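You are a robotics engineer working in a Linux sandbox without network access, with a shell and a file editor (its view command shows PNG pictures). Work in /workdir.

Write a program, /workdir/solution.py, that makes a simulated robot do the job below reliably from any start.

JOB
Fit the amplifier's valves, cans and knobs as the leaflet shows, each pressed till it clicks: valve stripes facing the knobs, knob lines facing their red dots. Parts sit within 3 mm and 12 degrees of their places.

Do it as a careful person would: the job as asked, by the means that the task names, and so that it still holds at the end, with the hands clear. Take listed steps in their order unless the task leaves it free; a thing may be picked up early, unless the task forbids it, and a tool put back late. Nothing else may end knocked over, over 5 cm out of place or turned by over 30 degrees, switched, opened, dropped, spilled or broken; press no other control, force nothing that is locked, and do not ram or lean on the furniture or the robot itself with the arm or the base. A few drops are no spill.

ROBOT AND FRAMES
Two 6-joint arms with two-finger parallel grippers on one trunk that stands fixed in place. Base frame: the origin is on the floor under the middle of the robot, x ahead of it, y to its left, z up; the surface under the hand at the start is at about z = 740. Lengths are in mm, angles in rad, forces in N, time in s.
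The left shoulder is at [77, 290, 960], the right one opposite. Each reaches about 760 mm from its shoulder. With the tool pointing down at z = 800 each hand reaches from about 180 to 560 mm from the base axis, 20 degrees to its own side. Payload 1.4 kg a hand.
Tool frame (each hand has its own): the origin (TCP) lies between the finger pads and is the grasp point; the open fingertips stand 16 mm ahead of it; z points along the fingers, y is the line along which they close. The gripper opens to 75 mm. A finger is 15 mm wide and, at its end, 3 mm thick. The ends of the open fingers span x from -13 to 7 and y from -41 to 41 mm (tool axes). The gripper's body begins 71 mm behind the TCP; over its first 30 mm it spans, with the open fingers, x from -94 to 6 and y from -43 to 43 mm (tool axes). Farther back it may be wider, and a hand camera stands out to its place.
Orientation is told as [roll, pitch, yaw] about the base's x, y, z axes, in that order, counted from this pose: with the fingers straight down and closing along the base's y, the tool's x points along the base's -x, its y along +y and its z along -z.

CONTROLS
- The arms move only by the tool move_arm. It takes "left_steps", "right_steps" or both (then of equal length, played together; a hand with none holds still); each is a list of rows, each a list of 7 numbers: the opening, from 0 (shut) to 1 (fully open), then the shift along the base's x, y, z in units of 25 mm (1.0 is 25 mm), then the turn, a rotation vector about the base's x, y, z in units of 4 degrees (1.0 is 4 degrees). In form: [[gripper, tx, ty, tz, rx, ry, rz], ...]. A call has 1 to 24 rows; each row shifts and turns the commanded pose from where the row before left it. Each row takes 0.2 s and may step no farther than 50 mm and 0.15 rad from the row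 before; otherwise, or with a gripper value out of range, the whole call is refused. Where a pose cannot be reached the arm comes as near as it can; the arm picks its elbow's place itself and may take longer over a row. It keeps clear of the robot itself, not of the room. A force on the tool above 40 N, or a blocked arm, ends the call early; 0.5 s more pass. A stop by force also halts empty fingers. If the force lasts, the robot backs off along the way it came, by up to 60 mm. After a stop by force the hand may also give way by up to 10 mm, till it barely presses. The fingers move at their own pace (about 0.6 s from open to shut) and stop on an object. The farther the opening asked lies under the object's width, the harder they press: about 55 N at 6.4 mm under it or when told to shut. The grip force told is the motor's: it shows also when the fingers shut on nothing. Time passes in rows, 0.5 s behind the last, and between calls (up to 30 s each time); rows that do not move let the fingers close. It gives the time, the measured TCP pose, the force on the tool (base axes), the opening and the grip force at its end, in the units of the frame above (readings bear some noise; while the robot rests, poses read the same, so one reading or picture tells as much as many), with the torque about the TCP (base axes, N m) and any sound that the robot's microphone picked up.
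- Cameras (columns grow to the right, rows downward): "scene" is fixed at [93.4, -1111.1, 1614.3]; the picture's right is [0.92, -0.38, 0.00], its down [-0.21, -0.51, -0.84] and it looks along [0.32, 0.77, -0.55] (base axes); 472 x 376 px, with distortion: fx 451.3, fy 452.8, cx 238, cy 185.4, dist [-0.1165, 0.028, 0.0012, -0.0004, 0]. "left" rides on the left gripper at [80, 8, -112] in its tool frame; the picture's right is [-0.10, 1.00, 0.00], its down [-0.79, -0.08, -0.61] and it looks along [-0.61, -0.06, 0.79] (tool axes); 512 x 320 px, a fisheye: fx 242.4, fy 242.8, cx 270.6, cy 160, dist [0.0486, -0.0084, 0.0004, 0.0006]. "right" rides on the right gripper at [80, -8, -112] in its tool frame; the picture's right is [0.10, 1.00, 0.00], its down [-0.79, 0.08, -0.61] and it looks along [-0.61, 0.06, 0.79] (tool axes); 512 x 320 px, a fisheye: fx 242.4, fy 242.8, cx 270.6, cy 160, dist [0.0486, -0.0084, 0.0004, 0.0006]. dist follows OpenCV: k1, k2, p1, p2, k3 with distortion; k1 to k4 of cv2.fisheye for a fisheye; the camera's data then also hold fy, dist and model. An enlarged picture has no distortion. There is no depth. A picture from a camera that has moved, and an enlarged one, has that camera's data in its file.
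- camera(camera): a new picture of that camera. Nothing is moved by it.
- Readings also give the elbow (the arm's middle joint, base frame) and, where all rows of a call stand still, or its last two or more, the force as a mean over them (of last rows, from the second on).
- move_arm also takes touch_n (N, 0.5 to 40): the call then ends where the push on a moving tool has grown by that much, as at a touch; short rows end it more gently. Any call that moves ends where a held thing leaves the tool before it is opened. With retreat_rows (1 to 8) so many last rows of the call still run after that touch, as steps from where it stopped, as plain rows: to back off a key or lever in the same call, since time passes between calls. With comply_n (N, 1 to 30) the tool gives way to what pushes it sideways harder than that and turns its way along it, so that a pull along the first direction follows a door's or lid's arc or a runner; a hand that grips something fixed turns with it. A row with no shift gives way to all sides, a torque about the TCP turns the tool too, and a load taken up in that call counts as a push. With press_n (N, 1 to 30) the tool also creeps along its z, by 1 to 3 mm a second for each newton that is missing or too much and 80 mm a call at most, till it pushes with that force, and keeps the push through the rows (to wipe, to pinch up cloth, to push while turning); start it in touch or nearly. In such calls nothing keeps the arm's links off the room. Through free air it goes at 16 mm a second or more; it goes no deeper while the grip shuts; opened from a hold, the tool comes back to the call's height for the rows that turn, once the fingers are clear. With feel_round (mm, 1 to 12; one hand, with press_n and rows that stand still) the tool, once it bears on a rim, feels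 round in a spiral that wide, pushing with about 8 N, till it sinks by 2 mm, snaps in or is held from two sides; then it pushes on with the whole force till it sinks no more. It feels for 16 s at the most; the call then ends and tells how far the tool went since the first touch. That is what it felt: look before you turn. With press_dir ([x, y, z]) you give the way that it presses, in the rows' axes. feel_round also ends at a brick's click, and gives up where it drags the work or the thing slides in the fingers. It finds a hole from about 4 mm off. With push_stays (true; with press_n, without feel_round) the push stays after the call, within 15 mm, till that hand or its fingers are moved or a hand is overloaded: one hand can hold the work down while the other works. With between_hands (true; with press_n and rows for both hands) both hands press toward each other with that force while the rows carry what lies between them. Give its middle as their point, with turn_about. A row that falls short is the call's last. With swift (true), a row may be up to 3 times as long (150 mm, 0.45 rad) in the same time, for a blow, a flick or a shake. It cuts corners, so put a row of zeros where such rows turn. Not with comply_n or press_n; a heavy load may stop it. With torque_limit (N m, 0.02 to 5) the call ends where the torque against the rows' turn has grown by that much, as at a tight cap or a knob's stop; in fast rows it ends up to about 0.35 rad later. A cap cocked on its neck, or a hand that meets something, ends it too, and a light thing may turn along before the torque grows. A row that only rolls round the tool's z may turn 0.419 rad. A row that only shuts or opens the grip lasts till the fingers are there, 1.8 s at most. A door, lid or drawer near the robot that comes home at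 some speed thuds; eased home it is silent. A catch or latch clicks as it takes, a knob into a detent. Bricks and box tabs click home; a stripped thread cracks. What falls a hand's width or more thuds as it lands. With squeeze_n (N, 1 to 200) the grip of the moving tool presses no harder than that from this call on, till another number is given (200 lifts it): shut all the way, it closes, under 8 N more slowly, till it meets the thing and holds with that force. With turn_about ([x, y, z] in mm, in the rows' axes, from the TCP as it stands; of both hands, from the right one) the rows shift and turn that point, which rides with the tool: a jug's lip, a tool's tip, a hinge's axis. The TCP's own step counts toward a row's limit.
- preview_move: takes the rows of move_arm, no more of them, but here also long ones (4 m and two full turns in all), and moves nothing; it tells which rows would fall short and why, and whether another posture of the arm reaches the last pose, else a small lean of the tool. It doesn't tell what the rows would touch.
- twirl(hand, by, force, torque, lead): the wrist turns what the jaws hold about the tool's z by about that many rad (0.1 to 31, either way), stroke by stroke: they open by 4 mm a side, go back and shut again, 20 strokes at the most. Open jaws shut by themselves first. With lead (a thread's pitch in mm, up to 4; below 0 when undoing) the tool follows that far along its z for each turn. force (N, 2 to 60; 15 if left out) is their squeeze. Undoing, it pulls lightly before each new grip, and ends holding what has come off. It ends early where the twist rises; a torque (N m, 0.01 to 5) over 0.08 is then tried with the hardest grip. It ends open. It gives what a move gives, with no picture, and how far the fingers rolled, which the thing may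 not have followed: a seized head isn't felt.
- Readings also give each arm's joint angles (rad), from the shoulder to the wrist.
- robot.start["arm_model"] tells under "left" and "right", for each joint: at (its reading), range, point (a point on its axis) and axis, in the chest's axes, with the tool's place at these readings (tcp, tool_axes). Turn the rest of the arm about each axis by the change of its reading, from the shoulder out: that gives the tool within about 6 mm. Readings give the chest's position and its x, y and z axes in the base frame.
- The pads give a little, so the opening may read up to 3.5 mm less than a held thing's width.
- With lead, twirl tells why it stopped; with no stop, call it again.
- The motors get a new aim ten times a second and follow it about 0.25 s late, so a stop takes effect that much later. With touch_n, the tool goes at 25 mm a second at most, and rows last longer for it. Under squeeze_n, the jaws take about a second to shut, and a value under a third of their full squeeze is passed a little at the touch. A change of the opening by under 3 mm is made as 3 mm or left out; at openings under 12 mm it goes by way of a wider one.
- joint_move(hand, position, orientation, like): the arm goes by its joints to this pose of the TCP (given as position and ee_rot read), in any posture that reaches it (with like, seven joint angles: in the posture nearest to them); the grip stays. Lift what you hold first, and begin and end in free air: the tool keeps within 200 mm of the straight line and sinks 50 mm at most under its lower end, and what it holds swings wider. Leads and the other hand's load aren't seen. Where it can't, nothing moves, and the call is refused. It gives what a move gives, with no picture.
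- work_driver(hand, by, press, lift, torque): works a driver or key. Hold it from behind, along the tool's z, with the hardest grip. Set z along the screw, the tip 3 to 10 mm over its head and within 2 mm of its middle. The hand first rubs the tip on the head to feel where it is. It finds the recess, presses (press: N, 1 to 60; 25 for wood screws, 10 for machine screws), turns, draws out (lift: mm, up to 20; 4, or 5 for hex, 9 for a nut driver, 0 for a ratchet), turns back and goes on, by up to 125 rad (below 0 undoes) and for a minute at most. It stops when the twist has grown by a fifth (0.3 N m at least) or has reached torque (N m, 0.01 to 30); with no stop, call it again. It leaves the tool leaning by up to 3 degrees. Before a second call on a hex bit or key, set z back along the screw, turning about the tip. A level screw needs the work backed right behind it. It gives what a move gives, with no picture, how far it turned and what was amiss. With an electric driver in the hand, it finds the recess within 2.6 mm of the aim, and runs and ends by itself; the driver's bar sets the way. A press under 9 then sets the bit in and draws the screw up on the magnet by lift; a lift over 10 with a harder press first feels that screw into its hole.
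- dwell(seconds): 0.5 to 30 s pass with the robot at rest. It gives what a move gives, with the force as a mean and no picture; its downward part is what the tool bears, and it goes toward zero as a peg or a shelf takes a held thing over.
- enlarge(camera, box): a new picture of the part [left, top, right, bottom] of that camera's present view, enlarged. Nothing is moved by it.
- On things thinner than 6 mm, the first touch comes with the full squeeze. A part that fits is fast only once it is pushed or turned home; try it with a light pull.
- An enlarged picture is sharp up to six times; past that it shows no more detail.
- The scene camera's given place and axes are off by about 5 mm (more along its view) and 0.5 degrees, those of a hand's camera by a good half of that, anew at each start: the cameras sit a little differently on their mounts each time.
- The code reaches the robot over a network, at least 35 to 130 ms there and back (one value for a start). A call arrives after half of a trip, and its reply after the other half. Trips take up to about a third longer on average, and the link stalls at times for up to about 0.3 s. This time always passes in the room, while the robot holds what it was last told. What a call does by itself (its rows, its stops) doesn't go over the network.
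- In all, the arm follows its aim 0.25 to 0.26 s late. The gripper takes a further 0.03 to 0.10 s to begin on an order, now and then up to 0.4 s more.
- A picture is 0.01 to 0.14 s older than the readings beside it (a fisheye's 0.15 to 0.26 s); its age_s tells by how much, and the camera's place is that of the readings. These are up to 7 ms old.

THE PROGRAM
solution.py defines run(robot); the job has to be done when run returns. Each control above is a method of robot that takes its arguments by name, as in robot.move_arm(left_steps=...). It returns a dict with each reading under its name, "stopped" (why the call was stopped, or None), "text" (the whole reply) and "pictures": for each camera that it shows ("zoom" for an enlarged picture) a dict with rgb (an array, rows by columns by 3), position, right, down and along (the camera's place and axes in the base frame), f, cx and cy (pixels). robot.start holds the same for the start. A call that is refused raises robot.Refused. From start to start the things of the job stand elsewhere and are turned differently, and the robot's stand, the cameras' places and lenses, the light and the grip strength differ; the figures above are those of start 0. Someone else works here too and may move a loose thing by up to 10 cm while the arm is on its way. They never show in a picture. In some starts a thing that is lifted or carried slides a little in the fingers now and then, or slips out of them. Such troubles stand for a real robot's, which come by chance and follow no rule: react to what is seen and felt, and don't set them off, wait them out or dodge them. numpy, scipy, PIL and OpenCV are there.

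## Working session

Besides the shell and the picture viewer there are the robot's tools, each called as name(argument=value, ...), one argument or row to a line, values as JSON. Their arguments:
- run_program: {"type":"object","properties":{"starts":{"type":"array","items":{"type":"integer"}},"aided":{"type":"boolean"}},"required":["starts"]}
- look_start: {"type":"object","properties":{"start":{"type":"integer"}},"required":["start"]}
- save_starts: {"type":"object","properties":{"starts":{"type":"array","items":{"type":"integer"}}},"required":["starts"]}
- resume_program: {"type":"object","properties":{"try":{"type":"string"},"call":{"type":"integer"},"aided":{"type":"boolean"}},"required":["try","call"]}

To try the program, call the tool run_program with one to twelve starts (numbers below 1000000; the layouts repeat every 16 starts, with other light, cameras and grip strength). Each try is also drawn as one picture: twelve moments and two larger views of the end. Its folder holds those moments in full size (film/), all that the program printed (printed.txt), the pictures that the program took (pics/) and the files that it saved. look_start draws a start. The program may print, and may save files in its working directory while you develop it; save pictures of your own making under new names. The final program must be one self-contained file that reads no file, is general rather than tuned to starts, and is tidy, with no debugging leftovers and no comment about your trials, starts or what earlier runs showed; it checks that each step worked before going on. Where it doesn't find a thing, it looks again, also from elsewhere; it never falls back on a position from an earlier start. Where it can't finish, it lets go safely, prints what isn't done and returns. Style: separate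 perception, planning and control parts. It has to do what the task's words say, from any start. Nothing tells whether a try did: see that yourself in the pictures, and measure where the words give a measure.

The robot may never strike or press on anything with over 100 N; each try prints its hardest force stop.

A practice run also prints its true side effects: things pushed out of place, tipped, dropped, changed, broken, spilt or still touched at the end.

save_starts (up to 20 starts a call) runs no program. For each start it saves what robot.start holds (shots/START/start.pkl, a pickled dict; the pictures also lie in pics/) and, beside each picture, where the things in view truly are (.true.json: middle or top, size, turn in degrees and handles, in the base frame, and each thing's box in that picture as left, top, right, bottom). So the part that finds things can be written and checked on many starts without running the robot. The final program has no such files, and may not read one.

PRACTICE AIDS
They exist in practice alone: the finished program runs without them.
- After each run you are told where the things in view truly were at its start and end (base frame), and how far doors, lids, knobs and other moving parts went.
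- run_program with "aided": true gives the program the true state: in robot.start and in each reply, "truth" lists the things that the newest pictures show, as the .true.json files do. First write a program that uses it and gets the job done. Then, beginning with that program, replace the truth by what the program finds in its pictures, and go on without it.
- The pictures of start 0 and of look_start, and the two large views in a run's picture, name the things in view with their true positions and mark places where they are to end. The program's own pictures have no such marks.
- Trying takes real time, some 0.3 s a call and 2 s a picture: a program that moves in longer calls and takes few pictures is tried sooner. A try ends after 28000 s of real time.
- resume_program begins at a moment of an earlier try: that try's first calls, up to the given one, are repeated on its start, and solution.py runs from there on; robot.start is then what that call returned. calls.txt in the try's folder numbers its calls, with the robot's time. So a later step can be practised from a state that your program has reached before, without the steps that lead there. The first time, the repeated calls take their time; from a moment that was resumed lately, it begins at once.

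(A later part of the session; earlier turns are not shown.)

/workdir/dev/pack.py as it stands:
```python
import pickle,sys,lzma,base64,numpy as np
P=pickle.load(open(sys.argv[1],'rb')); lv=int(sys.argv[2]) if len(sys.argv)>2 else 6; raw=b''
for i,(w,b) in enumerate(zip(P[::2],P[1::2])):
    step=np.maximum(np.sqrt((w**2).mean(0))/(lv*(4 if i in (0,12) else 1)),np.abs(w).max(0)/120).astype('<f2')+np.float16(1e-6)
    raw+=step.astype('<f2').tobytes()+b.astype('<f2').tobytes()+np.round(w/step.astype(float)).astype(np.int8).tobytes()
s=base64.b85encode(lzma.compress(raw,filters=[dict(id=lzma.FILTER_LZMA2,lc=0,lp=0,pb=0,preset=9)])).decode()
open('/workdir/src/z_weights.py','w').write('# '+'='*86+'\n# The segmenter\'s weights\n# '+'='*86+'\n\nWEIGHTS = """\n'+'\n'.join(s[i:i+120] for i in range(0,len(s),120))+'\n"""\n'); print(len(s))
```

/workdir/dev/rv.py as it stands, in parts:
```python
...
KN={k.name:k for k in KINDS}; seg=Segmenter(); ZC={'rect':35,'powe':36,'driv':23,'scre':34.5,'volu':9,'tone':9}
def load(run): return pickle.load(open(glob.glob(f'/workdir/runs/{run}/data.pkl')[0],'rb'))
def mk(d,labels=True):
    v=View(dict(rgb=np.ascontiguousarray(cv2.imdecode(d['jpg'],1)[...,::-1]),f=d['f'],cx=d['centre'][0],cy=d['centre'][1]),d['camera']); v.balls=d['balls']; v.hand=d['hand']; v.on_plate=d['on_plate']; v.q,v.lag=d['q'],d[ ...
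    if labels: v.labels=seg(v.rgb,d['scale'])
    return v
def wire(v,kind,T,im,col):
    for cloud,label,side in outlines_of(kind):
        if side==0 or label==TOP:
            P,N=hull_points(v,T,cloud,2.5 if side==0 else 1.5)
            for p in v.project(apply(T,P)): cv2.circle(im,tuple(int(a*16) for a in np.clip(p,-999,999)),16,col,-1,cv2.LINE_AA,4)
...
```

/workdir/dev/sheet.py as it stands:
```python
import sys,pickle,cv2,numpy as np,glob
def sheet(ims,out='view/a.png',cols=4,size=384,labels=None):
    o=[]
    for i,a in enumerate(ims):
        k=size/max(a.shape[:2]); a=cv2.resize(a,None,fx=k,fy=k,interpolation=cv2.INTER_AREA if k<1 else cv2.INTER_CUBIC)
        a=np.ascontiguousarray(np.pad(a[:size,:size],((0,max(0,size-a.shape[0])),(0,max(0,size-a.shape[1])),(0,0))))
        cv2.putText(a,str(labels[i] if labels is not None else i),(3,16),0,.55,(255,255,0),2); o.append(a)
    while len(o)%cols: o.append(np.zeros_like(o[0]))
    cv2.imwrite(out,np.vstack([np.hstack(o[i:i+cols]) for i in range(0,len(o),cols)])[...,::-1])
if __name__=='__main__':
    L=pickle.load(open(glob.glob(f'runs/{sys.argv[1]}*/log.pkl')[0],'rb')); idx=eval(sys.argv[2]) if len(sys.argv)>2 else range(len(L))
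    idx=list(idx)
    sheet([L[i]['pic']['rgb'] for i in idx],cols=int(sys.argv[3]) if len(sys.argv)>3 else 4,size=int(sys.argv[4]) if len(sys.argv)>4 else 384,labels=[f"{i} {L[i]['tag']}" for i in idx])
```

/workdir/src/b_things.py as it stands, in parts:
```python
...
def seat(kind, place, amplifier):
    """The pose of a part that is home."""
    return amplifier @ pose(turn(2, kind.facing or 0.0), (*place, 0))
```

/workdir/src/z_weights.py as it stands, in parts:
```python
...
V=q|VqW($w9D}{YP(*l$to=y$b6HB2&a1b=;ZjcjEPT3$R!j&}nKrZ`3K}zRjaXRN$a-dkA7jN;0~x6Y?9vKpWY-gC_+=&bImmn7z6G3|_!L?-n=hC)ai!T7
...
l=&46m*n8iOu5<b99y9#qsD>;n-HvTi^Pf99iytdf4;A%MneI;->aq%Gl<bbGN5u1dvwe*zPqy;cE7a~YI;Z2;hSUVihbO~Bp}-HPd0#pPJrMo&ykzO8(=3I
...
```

```bash
cd /workdir && cat src/c_amplifier.py | sed -n 1,75p; grep -n "def \|^class " src/c_amplifier.py; cat dev/label3.py dev/label4.py dev/label5.py dev/t26.py
```

```text
# ======================================================================================
# Perception: pictures, the amplifier's plate, and calibration of the arms on it
# ======================================================================================

class View:
    """A pinhole picture and the camera's pose."""

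    def __init__(self, picture, camera):
        self.rgb = picture["rgb"]
        self.f = picture["f"]
        self.centre = np.array([picture["cx"], picture["cy"]], float)
        self.camera = camera
        self.size = np.array(self.rgb.shape[1::-1])
        self.slack = 0.8    # how far (mm) things may show from where this pose puts them
        self.balls = None   # centres and radii of balls that cover the robot
        self.on_plate = False  # whether the plate's dots have placed it
        self.labels = None  # the segmenter's chances, one plane for each label

    def move_to(self, camera):
        """Takes a better pose for the camera; the robot stays where it shows."""
        self.balls = apply(camera @ inverse(self.camera), self.balls[0]), self.balls[1]
        self.camera = camera

    def chance(self, label, pixels):
        """The segmenter's chance of a label at each pixel."""
        plane = self.labels[label]
        return sample(plane, (pixels + 0.5) * np.array(plane.shape[::-1]) / self.size - 0.5) / np.float32(255)

    def scale(self, points):
        """Pixels to the millimetre at points."""
        return self.f / np.maximum((points - self.camera[:3, 3]) @ self.camera[:3, 2], 20)

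    def project(self, points, camera=None):
        camera = self.camera if camera is None else camera
        v = (np.asarray(points, float) - camera[:3, 3]) @ camera[:3, :3]
        return v[..., :2] / np.maximum(v[..., 2:], 1e-3) * self.f + self.centre

    def inside(self, pixels, border=1):
        return np.all((pixels >= border) & (pixels <= self.size - 1 - border), -1)

    def rays(self, pixels):
        v = (np.asarray(pixels, float) - self.centre) / self.f
        return unit(np.concatenate([v, np.ones_like(v[..., :1])], -1) @ self.camera[:3, :3].T)

    def at_height(self, pixels, z):
        rays = self.rays(pixels)
        return self.camera[:3, 3] + rays * (z - self.camera[2, 3]) / rays[..., 2:]


def sample(image, pixels, mode=cv2.INTER_LINEAR):
    """The image's values at an array of pixel positions."""
    flat = np.clip(pixels, -1e4, 1e4).reshape(-1, 2).astype(np.float32)
    spare = 256 - len(flat) % 256
    grid = np.pad(flat, ((0, spare), (0, 0))).reshape(-1, 256, 2)
    values = cv2.remap(image, grid, None, mode, borderMode=cv2.BORDER_REPLICATE)
    return values.reshape((-1,) + image.shape[2:])[:len(flat)].reshape(pixels.shape[:-1] + image.shape[2:])


def plane_grid(xs, ys, z=0.0):
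    x, y = np.meshgrid(xs, ys)
    return np.stack([x, y, np.full(x.shape, float(z))], -1)


def parabola_peak(before, at, after):
    return (before - after) / np.minimum(2 * (before - 2 * at + after), -1e-9)


def plate_dots():
    """Centres and radii of the sockets' pin holes and the dials' dots, in the amplifier's frame."""
    dots = [(x + 8.78 * np.cos(a), y + 8.78 * np.sin(a), 0, 1.4)
            for x, y in SOCKETS for a in np.radians(np.arange(22.5, 360, 45))]
    dots += [(x - r * np.sin(k * 30 * DEG), y + r * np.cos(k * 30 * DEG), 0, 0.7 if k else 1.7)
             for x, y, r in DIALS for k in range(-4, 5)]
    return np.array(dots)[:, :3], np.array(dots)[:, 3]

5:class View:
8:    def __init__(self, picture, camera):
19:    def move_to(self, camera):
24:    def chance(self, label, pixels):
29:    def scale(self, points):
33:    def project(self, points, camera=None):
38:    def inside(self, pixels, border=1):
41:    def rays(self, pixels):
45:    def at_height(self, pixels, z):
50:def sample(image, pixels, mode=cv2.INTER_LINEAR):
59:def plane_grid(xs, ys, z=0.0):
64:def parabola_peak(before, at, after):
68:def plate_dots():
80:def match_dots(view, camera, window):
107:def fit_camera(view, points, pixels, start, prior, spread, noise):
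109:    def misses(x):
124:class PlateFix:
131:def track_plate(view, guess, spread):
143:def plate_anchors(view):
165:def search_plate(view, spread):
189:class Calibration:
200:    def __init__(self):
206:    def amplifier(self):
210:    def amplifier_pose(place):
213:    def base(self, hand, terms):
217:    def joint_error(self, hand, q, lag=0.0, terms=None):
221:    def tool(self, hand, q, lag=0.0, terms=None):
226:    def mount(self, hand, terms=None):
229:    def camera(self, view):
233:    def joints(self, hand, T):
239:    def spread(self, hand):
245:    def new_place(self, T):
248:    def add(self, hand, q, lag, fix):
253:    def solve(self):
258:        def unpack(x):
262:        def misses(x):
from label2 import *
def solids_of(F,cal,i,k):
    return amplifier_solids(cal.amplifier)+[board_solid(pose(turn(2,b[2]*DEG),apply(F['W'],np.add(b[1],9*UP)))) for b in F['inst'] if 'board' in b[0]]+[s for k2 in F['H'][i] if k2!=k and k2 in F['fit'] and np.linalg.norm(np.subtract(k2[1],k[1]))<200 for s in part_solids(KN[k2[0]],F['fit'][k2]['T'])[-2:]]
def do(p):
    D,cal,V,F=load_fit(p); out=[]; tex=[]
    for j,(k,o) in enumerate(F['fit'].items()):
        kind=KN[k[0]]; T=o['T']
        if kind is CAN: continue
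        c=apply(T,kind.middle); ids=[i for i,(s,val,sh) in o['shift'].items() if val>.35 and sh>.3 and V[i].scale(c)>.9]
        vs=[turned(V[i],o['shift'][i][0]) for i in ids]; P=np.array([mark_profile(kind,T,v,solids_of(F,cal,i,k)) for i,v in zip(ids,vs)]+[np.full(360,np.nan)])
        n=np.sum(~np.isnan(P),0); m=np.nansum(np.clip(P,-.1,.5),0)/(n+1.); a=np.argmax(ndimage.gaussian_filter1d(m,2,mode='wrap')); o['mark']=(a*DEG,m[a],n[a],n)
        if k[3]<3:
            out.append(f"{k[0][:4]} {wrapped(a*DEG)/DEG:.0f}({m[a]:.2f})")
            for v,pr in zip(vs,P):
                if pr[a]>.2 and v.scale(c)>1.8:
                    Tm=T@pose(turn(2,a*DEG)); u,w=np.meshgrid(np.arange(-8,8,.2),np.arange(-3,25,.2))
                    G=np.stack([15.3*np.cos(u/15.3),15.3*np.sin(u/15.3),w],-1) if kind.is_valve else np.stack([w-3,u,u*0+18.2],-1)
                    tex.append((k[0],sample(v.rgb,v.project(apply(Tm,G.reshape(-1,3))).reshape(u.shape+(2,)))))
        else: out.append(f"[{j} {k[0][:4]}{k[3]} {m[a]:.2f} n{n[a]} up{(T[:3,:3]@turn(2,a*DEG))[2,0]:.1f}]")
    print(F['S'],*out,flush=True); pickle.dump(F,open(p.replace('data.pkl','fit2.pkl'),'wb')); return tex
if __name__=='__main__':
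    from multiprocessing import Pool
    tex=sum(Pool(2).map(do,sorted(glob.glob(sys.argv[1])),1),[])
    sheet([np.median([t for n,t in tex if n==k.name],0).astype(np.uint8) for k in KINDS if k is not CAN],cols=5,size=280)
from t28 import *
def wire(v,kind,T,im,col):
    for cloud,label,side in outlines_of(kind):
        if side==0 or label==TOP:
            P,N=hull_points(v,T,cloud,2 if side==0 else 1)
            for p in v.project(apply(T,P)): cv2.circle(im,tuple(int(a*16) for a in p),12,col,-1,cv2.LINE_AA,4)
def cropat(v,im,c,r):
    p=np.clip(v.project(c),0,511).astype(int); r=int(r*v.scale(c)); return np.pad(im,((r,r),(r,r),(0,0)))[p[1]:p[1]+2*r,p[0]:p[0]+2*r]
def do(p):
    D,cal,V,F=load_fit(p); W=F['W']; H=F['H']; ims=[]; new={}
    for v in V: v.labels=seg(v.rgb,vscale(v))
    sol=amplifier_solids(cal.amplifier)+[board_solid(pose(turn(2,b[2]*DEG),apply(W,np.add(b[1],9*UP)))) for b in F['inst'] if 'board' in b[0]]
    for j,(k,o) in enumerate(F['fit'].items()):
        kind=KN[k[0]]; zc=ZC[k[0][:4]]; c=apply(W,np.array(k[1],float)); vs=[v for v,h in zip(V,H) if k in h and v.inside(v.project(c),5) and v.scale(c)>.8]
        if len(vs)<2: continue
        def prior(T): return np.r_[(apply(T,(0,0,zc))-c)/1.,(T[2,2]-np.cos(k[3]*DEG))/.01,T[:2,2]/.005*(k[3]<3 or k[3]>177)]
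        G=np.array([pose(R,c-R[:,2]*zc) for a in range(0,360,10) for R in [turn(2,a*DEG)@turn(1,k[3]*DEG)]]); s=agreement(kind,G,vs,sol)[0]
        T=fit_outlines(outlines_of(kind),G[np.argmax(s)] if 3<k[3]<177 else o['T'],vs,sol,prior); a=agreement(kind,np.array([T,o['T']]),vs,sol)[0]
        d=np.linalg.norm(apply(T,kind.middle)-apply(o['T'],kind.middle)); an=np.degrees(np.arccos(np.clip(T[:3,2]@o['T'][:3,2],-1,1)))
        if d>2.6 or an>7 or (kind is CAN and k[3]>10):
            new[k]=T; best=sorted(vs,key=lambda v:-v.scale(c)*v.inside(v.project(c),60)*(.3+abs(unit(v.camera[:3,3]-c)@T[:3,2])*(kind is CAN)))[0]; im=(255*(best.rgb/255.)**.7).astype(np.uint8); wire(best,kind,o['T'],im,(255,0,0)); wire(best,kind,T,im,(0,255,0))
            ims.append((cropat(best,im,c,kind.top*.6+18),f"{D['S']}.{j} {d:.0f} {an:.0f} {a[0]-a[1]:.2f}"))
    pickle.dump(new,open(p.replace('data.pkl','new.pkl'),'wb')); return ims
if __name__=='__main__':
    from multiprocessing import Pool
    R=sum(Pool(2).map(do,sorted(glob.glob(sys.argv[1])),1),[]); sheet([r[0] for r in R],cols=8,size=220,labels=[r[1] for r in R]); print(len(R))
from label2 import *
TAKE={(6,9),(8,8),(6,0),(6,7),(9,6),(2,9),(11,10),(6,8)}
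def do5(p):
    D,cal,V,F=load_fit(p); H,inst,W,fit=F['H'],F['inst'],F['W'],F['fit']; new=pickle.load(open(p.replace('data.pkl','new.pkl'),'rb'))
    base=amplifier_solids(cal.amplifier)+[board_solid(pose(turn(2,b[2]*DEG),apply(W,np.add(b[1],9*UP)))) for b in inst if 'board' in b[0]]
    for j,(k,o) in enumerate(fit.items()):
        kind=KN[k[0]]; zc=ZC[k[0][:4]]
        if (D['S'],j) in TAKE: o['T']=new[k]
        elif (D['S'],j)==(8,9): o['T']=o['T']@pose(np.diag([1.,-1,-1]),2*kind.middle)
        else: continue
        c=apply(o['T'],(0,0,zc)); s0=o['s']
        def prior(T,s=1.): return np.r_[(apply(T,(0,0,zc))-c)/s,(T[2,2]-np.cos(k[3]*DEG))/.02,T[:2,2]/.01*(k[3]<3)]
        o['T'],o['s']=fit_part(kind,o['T'],[V[i] for i in o['views']],base,prior,(1.4,1,.7,.6,.5)); print(D['S'],j,s0,o['s'])
        for i in o['shift']:
            sol=base+[s for k2 in H[i] if k2!=k and k2 in fit and np.linalg.norm(np.subtract(k2[1],k[1]))<200 for s in part_solids(KN[k2[0]],fit[k2]['T'])[-1:]]
            o['shift'][i]=shift_search(V[i],kind,o['T'],sol,2.5)
    pickle.dump(F,open(p.replace('data.pkl','fit2.pkl'),'wb'))
for p in sorted(glob.glob("runs/01[67]*/data.pkl")): do5(p)
from lib import *
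PAL=np.array([(0,0,0),(160,110,0),(90,90,255),(255,140,0),(0,255,0),(255,0,0),(0,220,255),(255,255,255),(200,0,255),(255,130,170)]+[(70,70,70)]*246,np.uint8)
def show(rgb,L,A):
    im=(rgb*.6+PAL[L]*.4).astype(np.uint8); im[A&1>0]//=np.uint8([1,1,4]); im[A&2>0]//=np.uint8([4,1,1]); im[A&4>0]=(255,255,0); return im
def painted(rgb,lab):
    p=np.dstack([cv2.resize(x,rgb.shape[1::-1]) for x in lab]); return show(rgb,p[...,:10].argmax(-1).astype(np.uint8),((p[...,10:]>127)@[1,2,4]).astype(np.uint8))
if __name__=='__main__':
    import glob
    seg=Segmenter(); rng=np.random.default_rng(int(sys.argv[2])); ims=[]; fs=sorted(glob.glob(sys.argv[1]))
    for n in range(15):
        D=pickle.load(open(fs[n%len(fs)],'rb')); d=D[rng.integers(len(D))]; rgb=cv2.imdecode(d['jpg'],1); ims.append(painted(rgb,seg(rgb,max([p[2] for p in d['parts']]+[1]))))
    sheet(ims,cols=5,size=340)
```

```bash
cd /workdir && python dev/pack.py dev/net3.pkl 8 && cat > dev/t42.py <<'E'
from rv import *
D=load(sys.argv[1]); V=D['views']; rng=np.random.default_rng(int(sys.argv[2])); idx=sorted(rng.choice([i for i,d in enumerate(V) if d['held']],20,False)); ims=[]
for i in idx:
    d=V[i]; v=mk(d,False); im=(255*(v.rgb/255.)**.6).astype(np.uint8)
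    if 'oracle' in d: wire(v,KN[d['held'][1]],d['oracle'],im,(255,255,0))
    for n,p in d['fitted']: wire(v,KN[n],seat(KN[n],p,d['amp']),im,(0,255,0))
    ims.append(im)
sheet(ims,cols=5,size=400,labels=[f"{i} {V[i]['hand'][0]}{V[i]['held'][0][0]} {V[i]['tag'].split('/')[-1]} {'P'*V[i]['on_plate']}" for i in idx])
E
cd dev && python t42.py 024_start2 0
```

```text
65455
```

View /workdir/view/a.png

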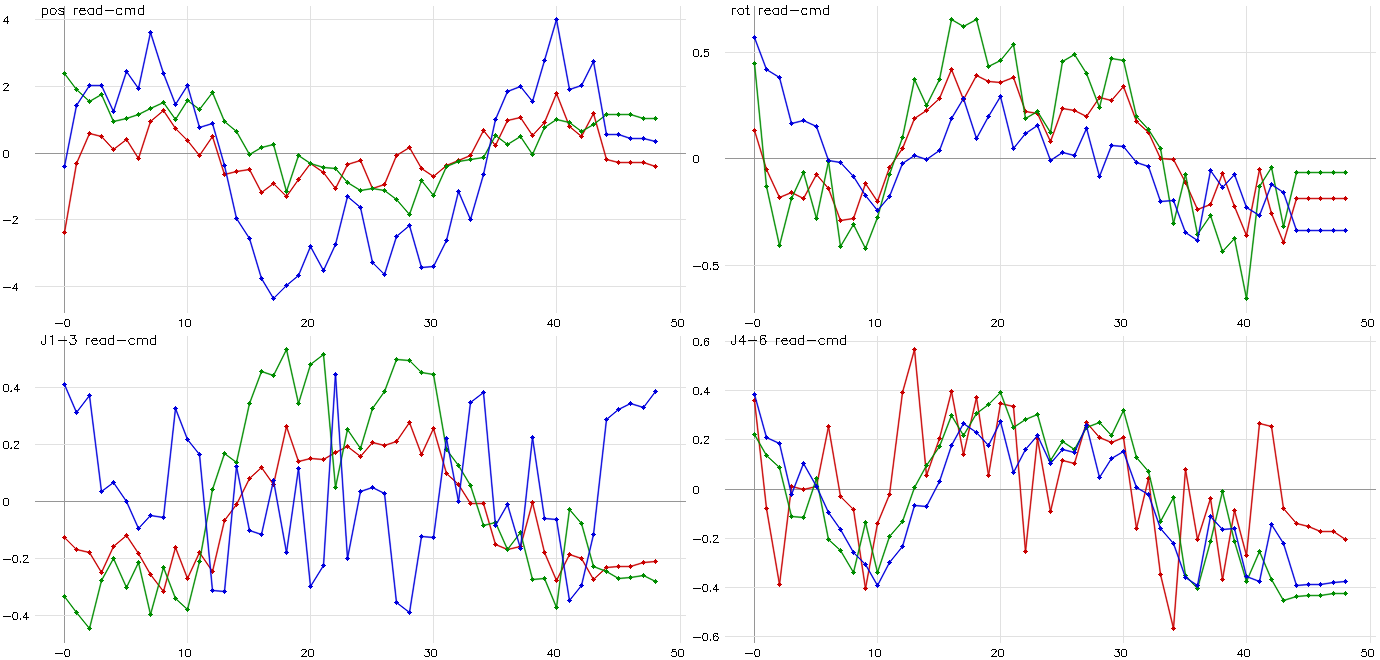

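```bash
cd /workdir && grep -n "view" dev/sheet.py | cut -c1-200; sed -i "s#'view/a.png'#'/workdir/view/a.png'#" dev/sheet.py; python dev/t42.py 024_start2 0
```

```text
2:def sheet(ims,out='view/a.png',cols=4,size=384,labels=None):
```

View /workdir/view/a.png

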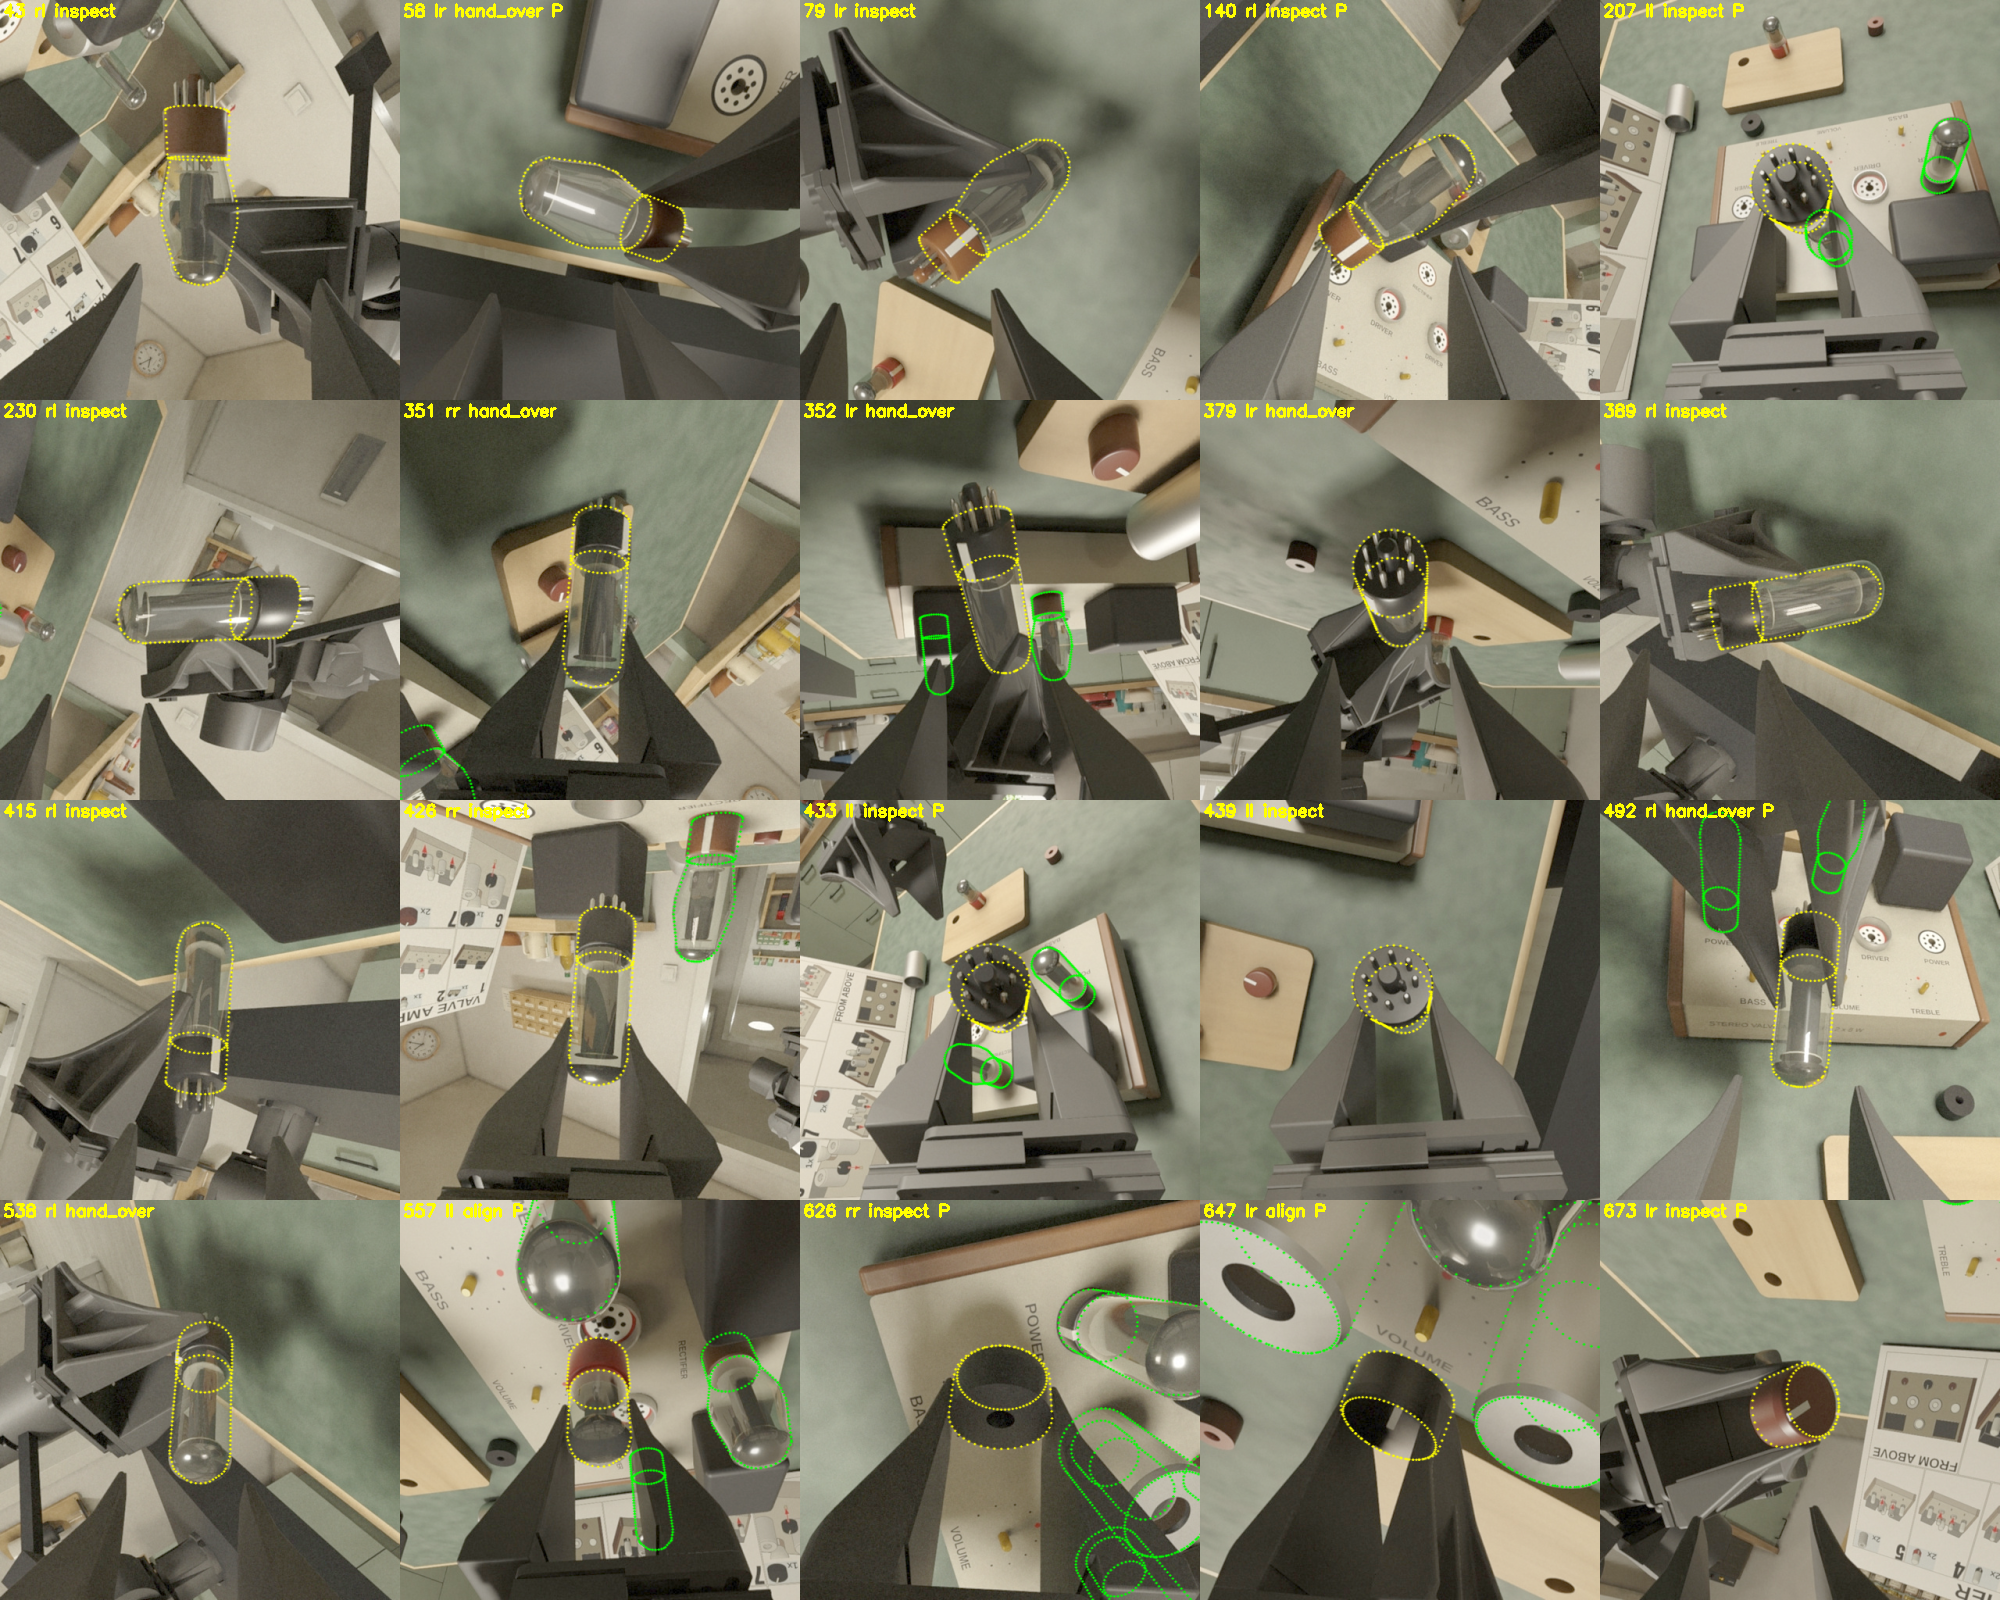

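```bash
cd /workdir && grep -n "def mark_profile" -A28 dev/src_old/d_parts.py; python - <<'E'
import pickle,numpy as np
L=pickle.load(open('dev/layouts.pkl','rb')); print(L.keys()); l=L[2]; print(l.keys()); print([(p[0],)+tuple(p[2:]) for p in l['parts']])
D=pickle.load(open('runs/024_start2/data.pkl','rb')); print(D['views'][100]['truth'][:2]); print(set(t['name'] for v in D['views'] for t in v['truth'] or []), sum(v['truth'] is None for v in D['views']))
E
grep -ln "layouts.pkl" dev/*.py
```

```text
112:def mark_profile(kind, T, view, solids):
113-    """How much lighter than its surroundings each degree of a part's round is, or NaN where unseen."""
114-    angles = np.arange(360) * DEG
115-    around = np.stack([np.cos(angles), np.sin(angles), np.zeros(360)], 1)
116-    if kind.is_valve:
117-        base = kind.pieces[0][-1, 1]
118-        patches = [(15.4 * around + z * UP, around) for z in np.linspace(3, base - 2, 8)]
119-        half = 7
120-    else:
121-        patches = [(r * around + kind.top * UP, np.tile(UP, (360, 1))) for r in np.linspace(0.45, 0.85, 8) * kind.width / 2]
122-        half = int(150 / kind.width)
123-    points = apply(T, np.array([p for p, _ in patches]))
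124-    facing = np.sum(unit(view.camera[:3, 3] - points) * (np.array([n for _, n in patches]) @ T[:3, :3].T), -1)
125-    pixels = view.project(points)
126-    seen = (facing > 0.25) & view.inside(pixels, 2)
127-    seen[seen] = ~hidden(view.camera[:3, 3], points[seen], solids, view.balls)
128-    light = sample(view.blurred(0.8), pixels).min(-1)
129-    middle = ndimage.uniform_filter1d(light, 2 * half - 3, axis=1, mode="wrap")
130-    sides = [np.roll(ndimage.uniform_filter1d(light, 5, axis=1, mode="wrap"), k, 1) for k in (-half - 4, half + 4)]
131-    contrast = middle - 0.5 * (sides[0] + sides[1]) - 0.4 * np.abs(sides[0] - sides[1])
132-    seen = ndimage.minimum_filter1d(seen, 2 * half, axis=1, mode="wrap")
133-    contrast = np.sort(np.where(seen, contrast, np.inf), 0)
134-    rows = seen.sum(0)
135-    return np.where(rows >= 3, contrast[np.maximum(rows - 1, 0) // 3, np.arange(360)], np.nan)
136-
137-
dict_keys([0, 1, 2, 3, 4, 5, 6, 7, 8, 9, 10, 12, 13, 14, 15, 11])
dict_keys(['amp', 'boards', 'leaf', 'parts'])
[('rectifier valve',), ('power valve',), ('power valve',), ('driver valve',), ('driver valve',), ('screening can',), ('screening can',), ('tone knob',), ('volume knob',), ('tone knob',)]
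[{'name': 'valve amplifier', 'centre': [441.0, 1.0, 796.0], 'size': [304.0, 202.0, 113.0], 'yaw': -3.0, 'tilt': 0, 'foot_top_z': [740.0, 853.0]}, {'name': 'rectifier valve', 'centre': [339.0, -148.0, 879.0], 'size': [39.0, 39.0, 98.0], 'yaw': 89.0, 'tilt': 69, 'foot_top_z': [836.0, 921.0]}]
{'power valve', 'driver valve', 'valve amplifier', 'knob board', 'valve board', 'screening can', 'rectifier valve', 'amplifier leaflet', 'volume knob', 'tone knob'} 0
dev/oracle.py
dev/t23.py
dev/t24.py
dev/t31.py
```

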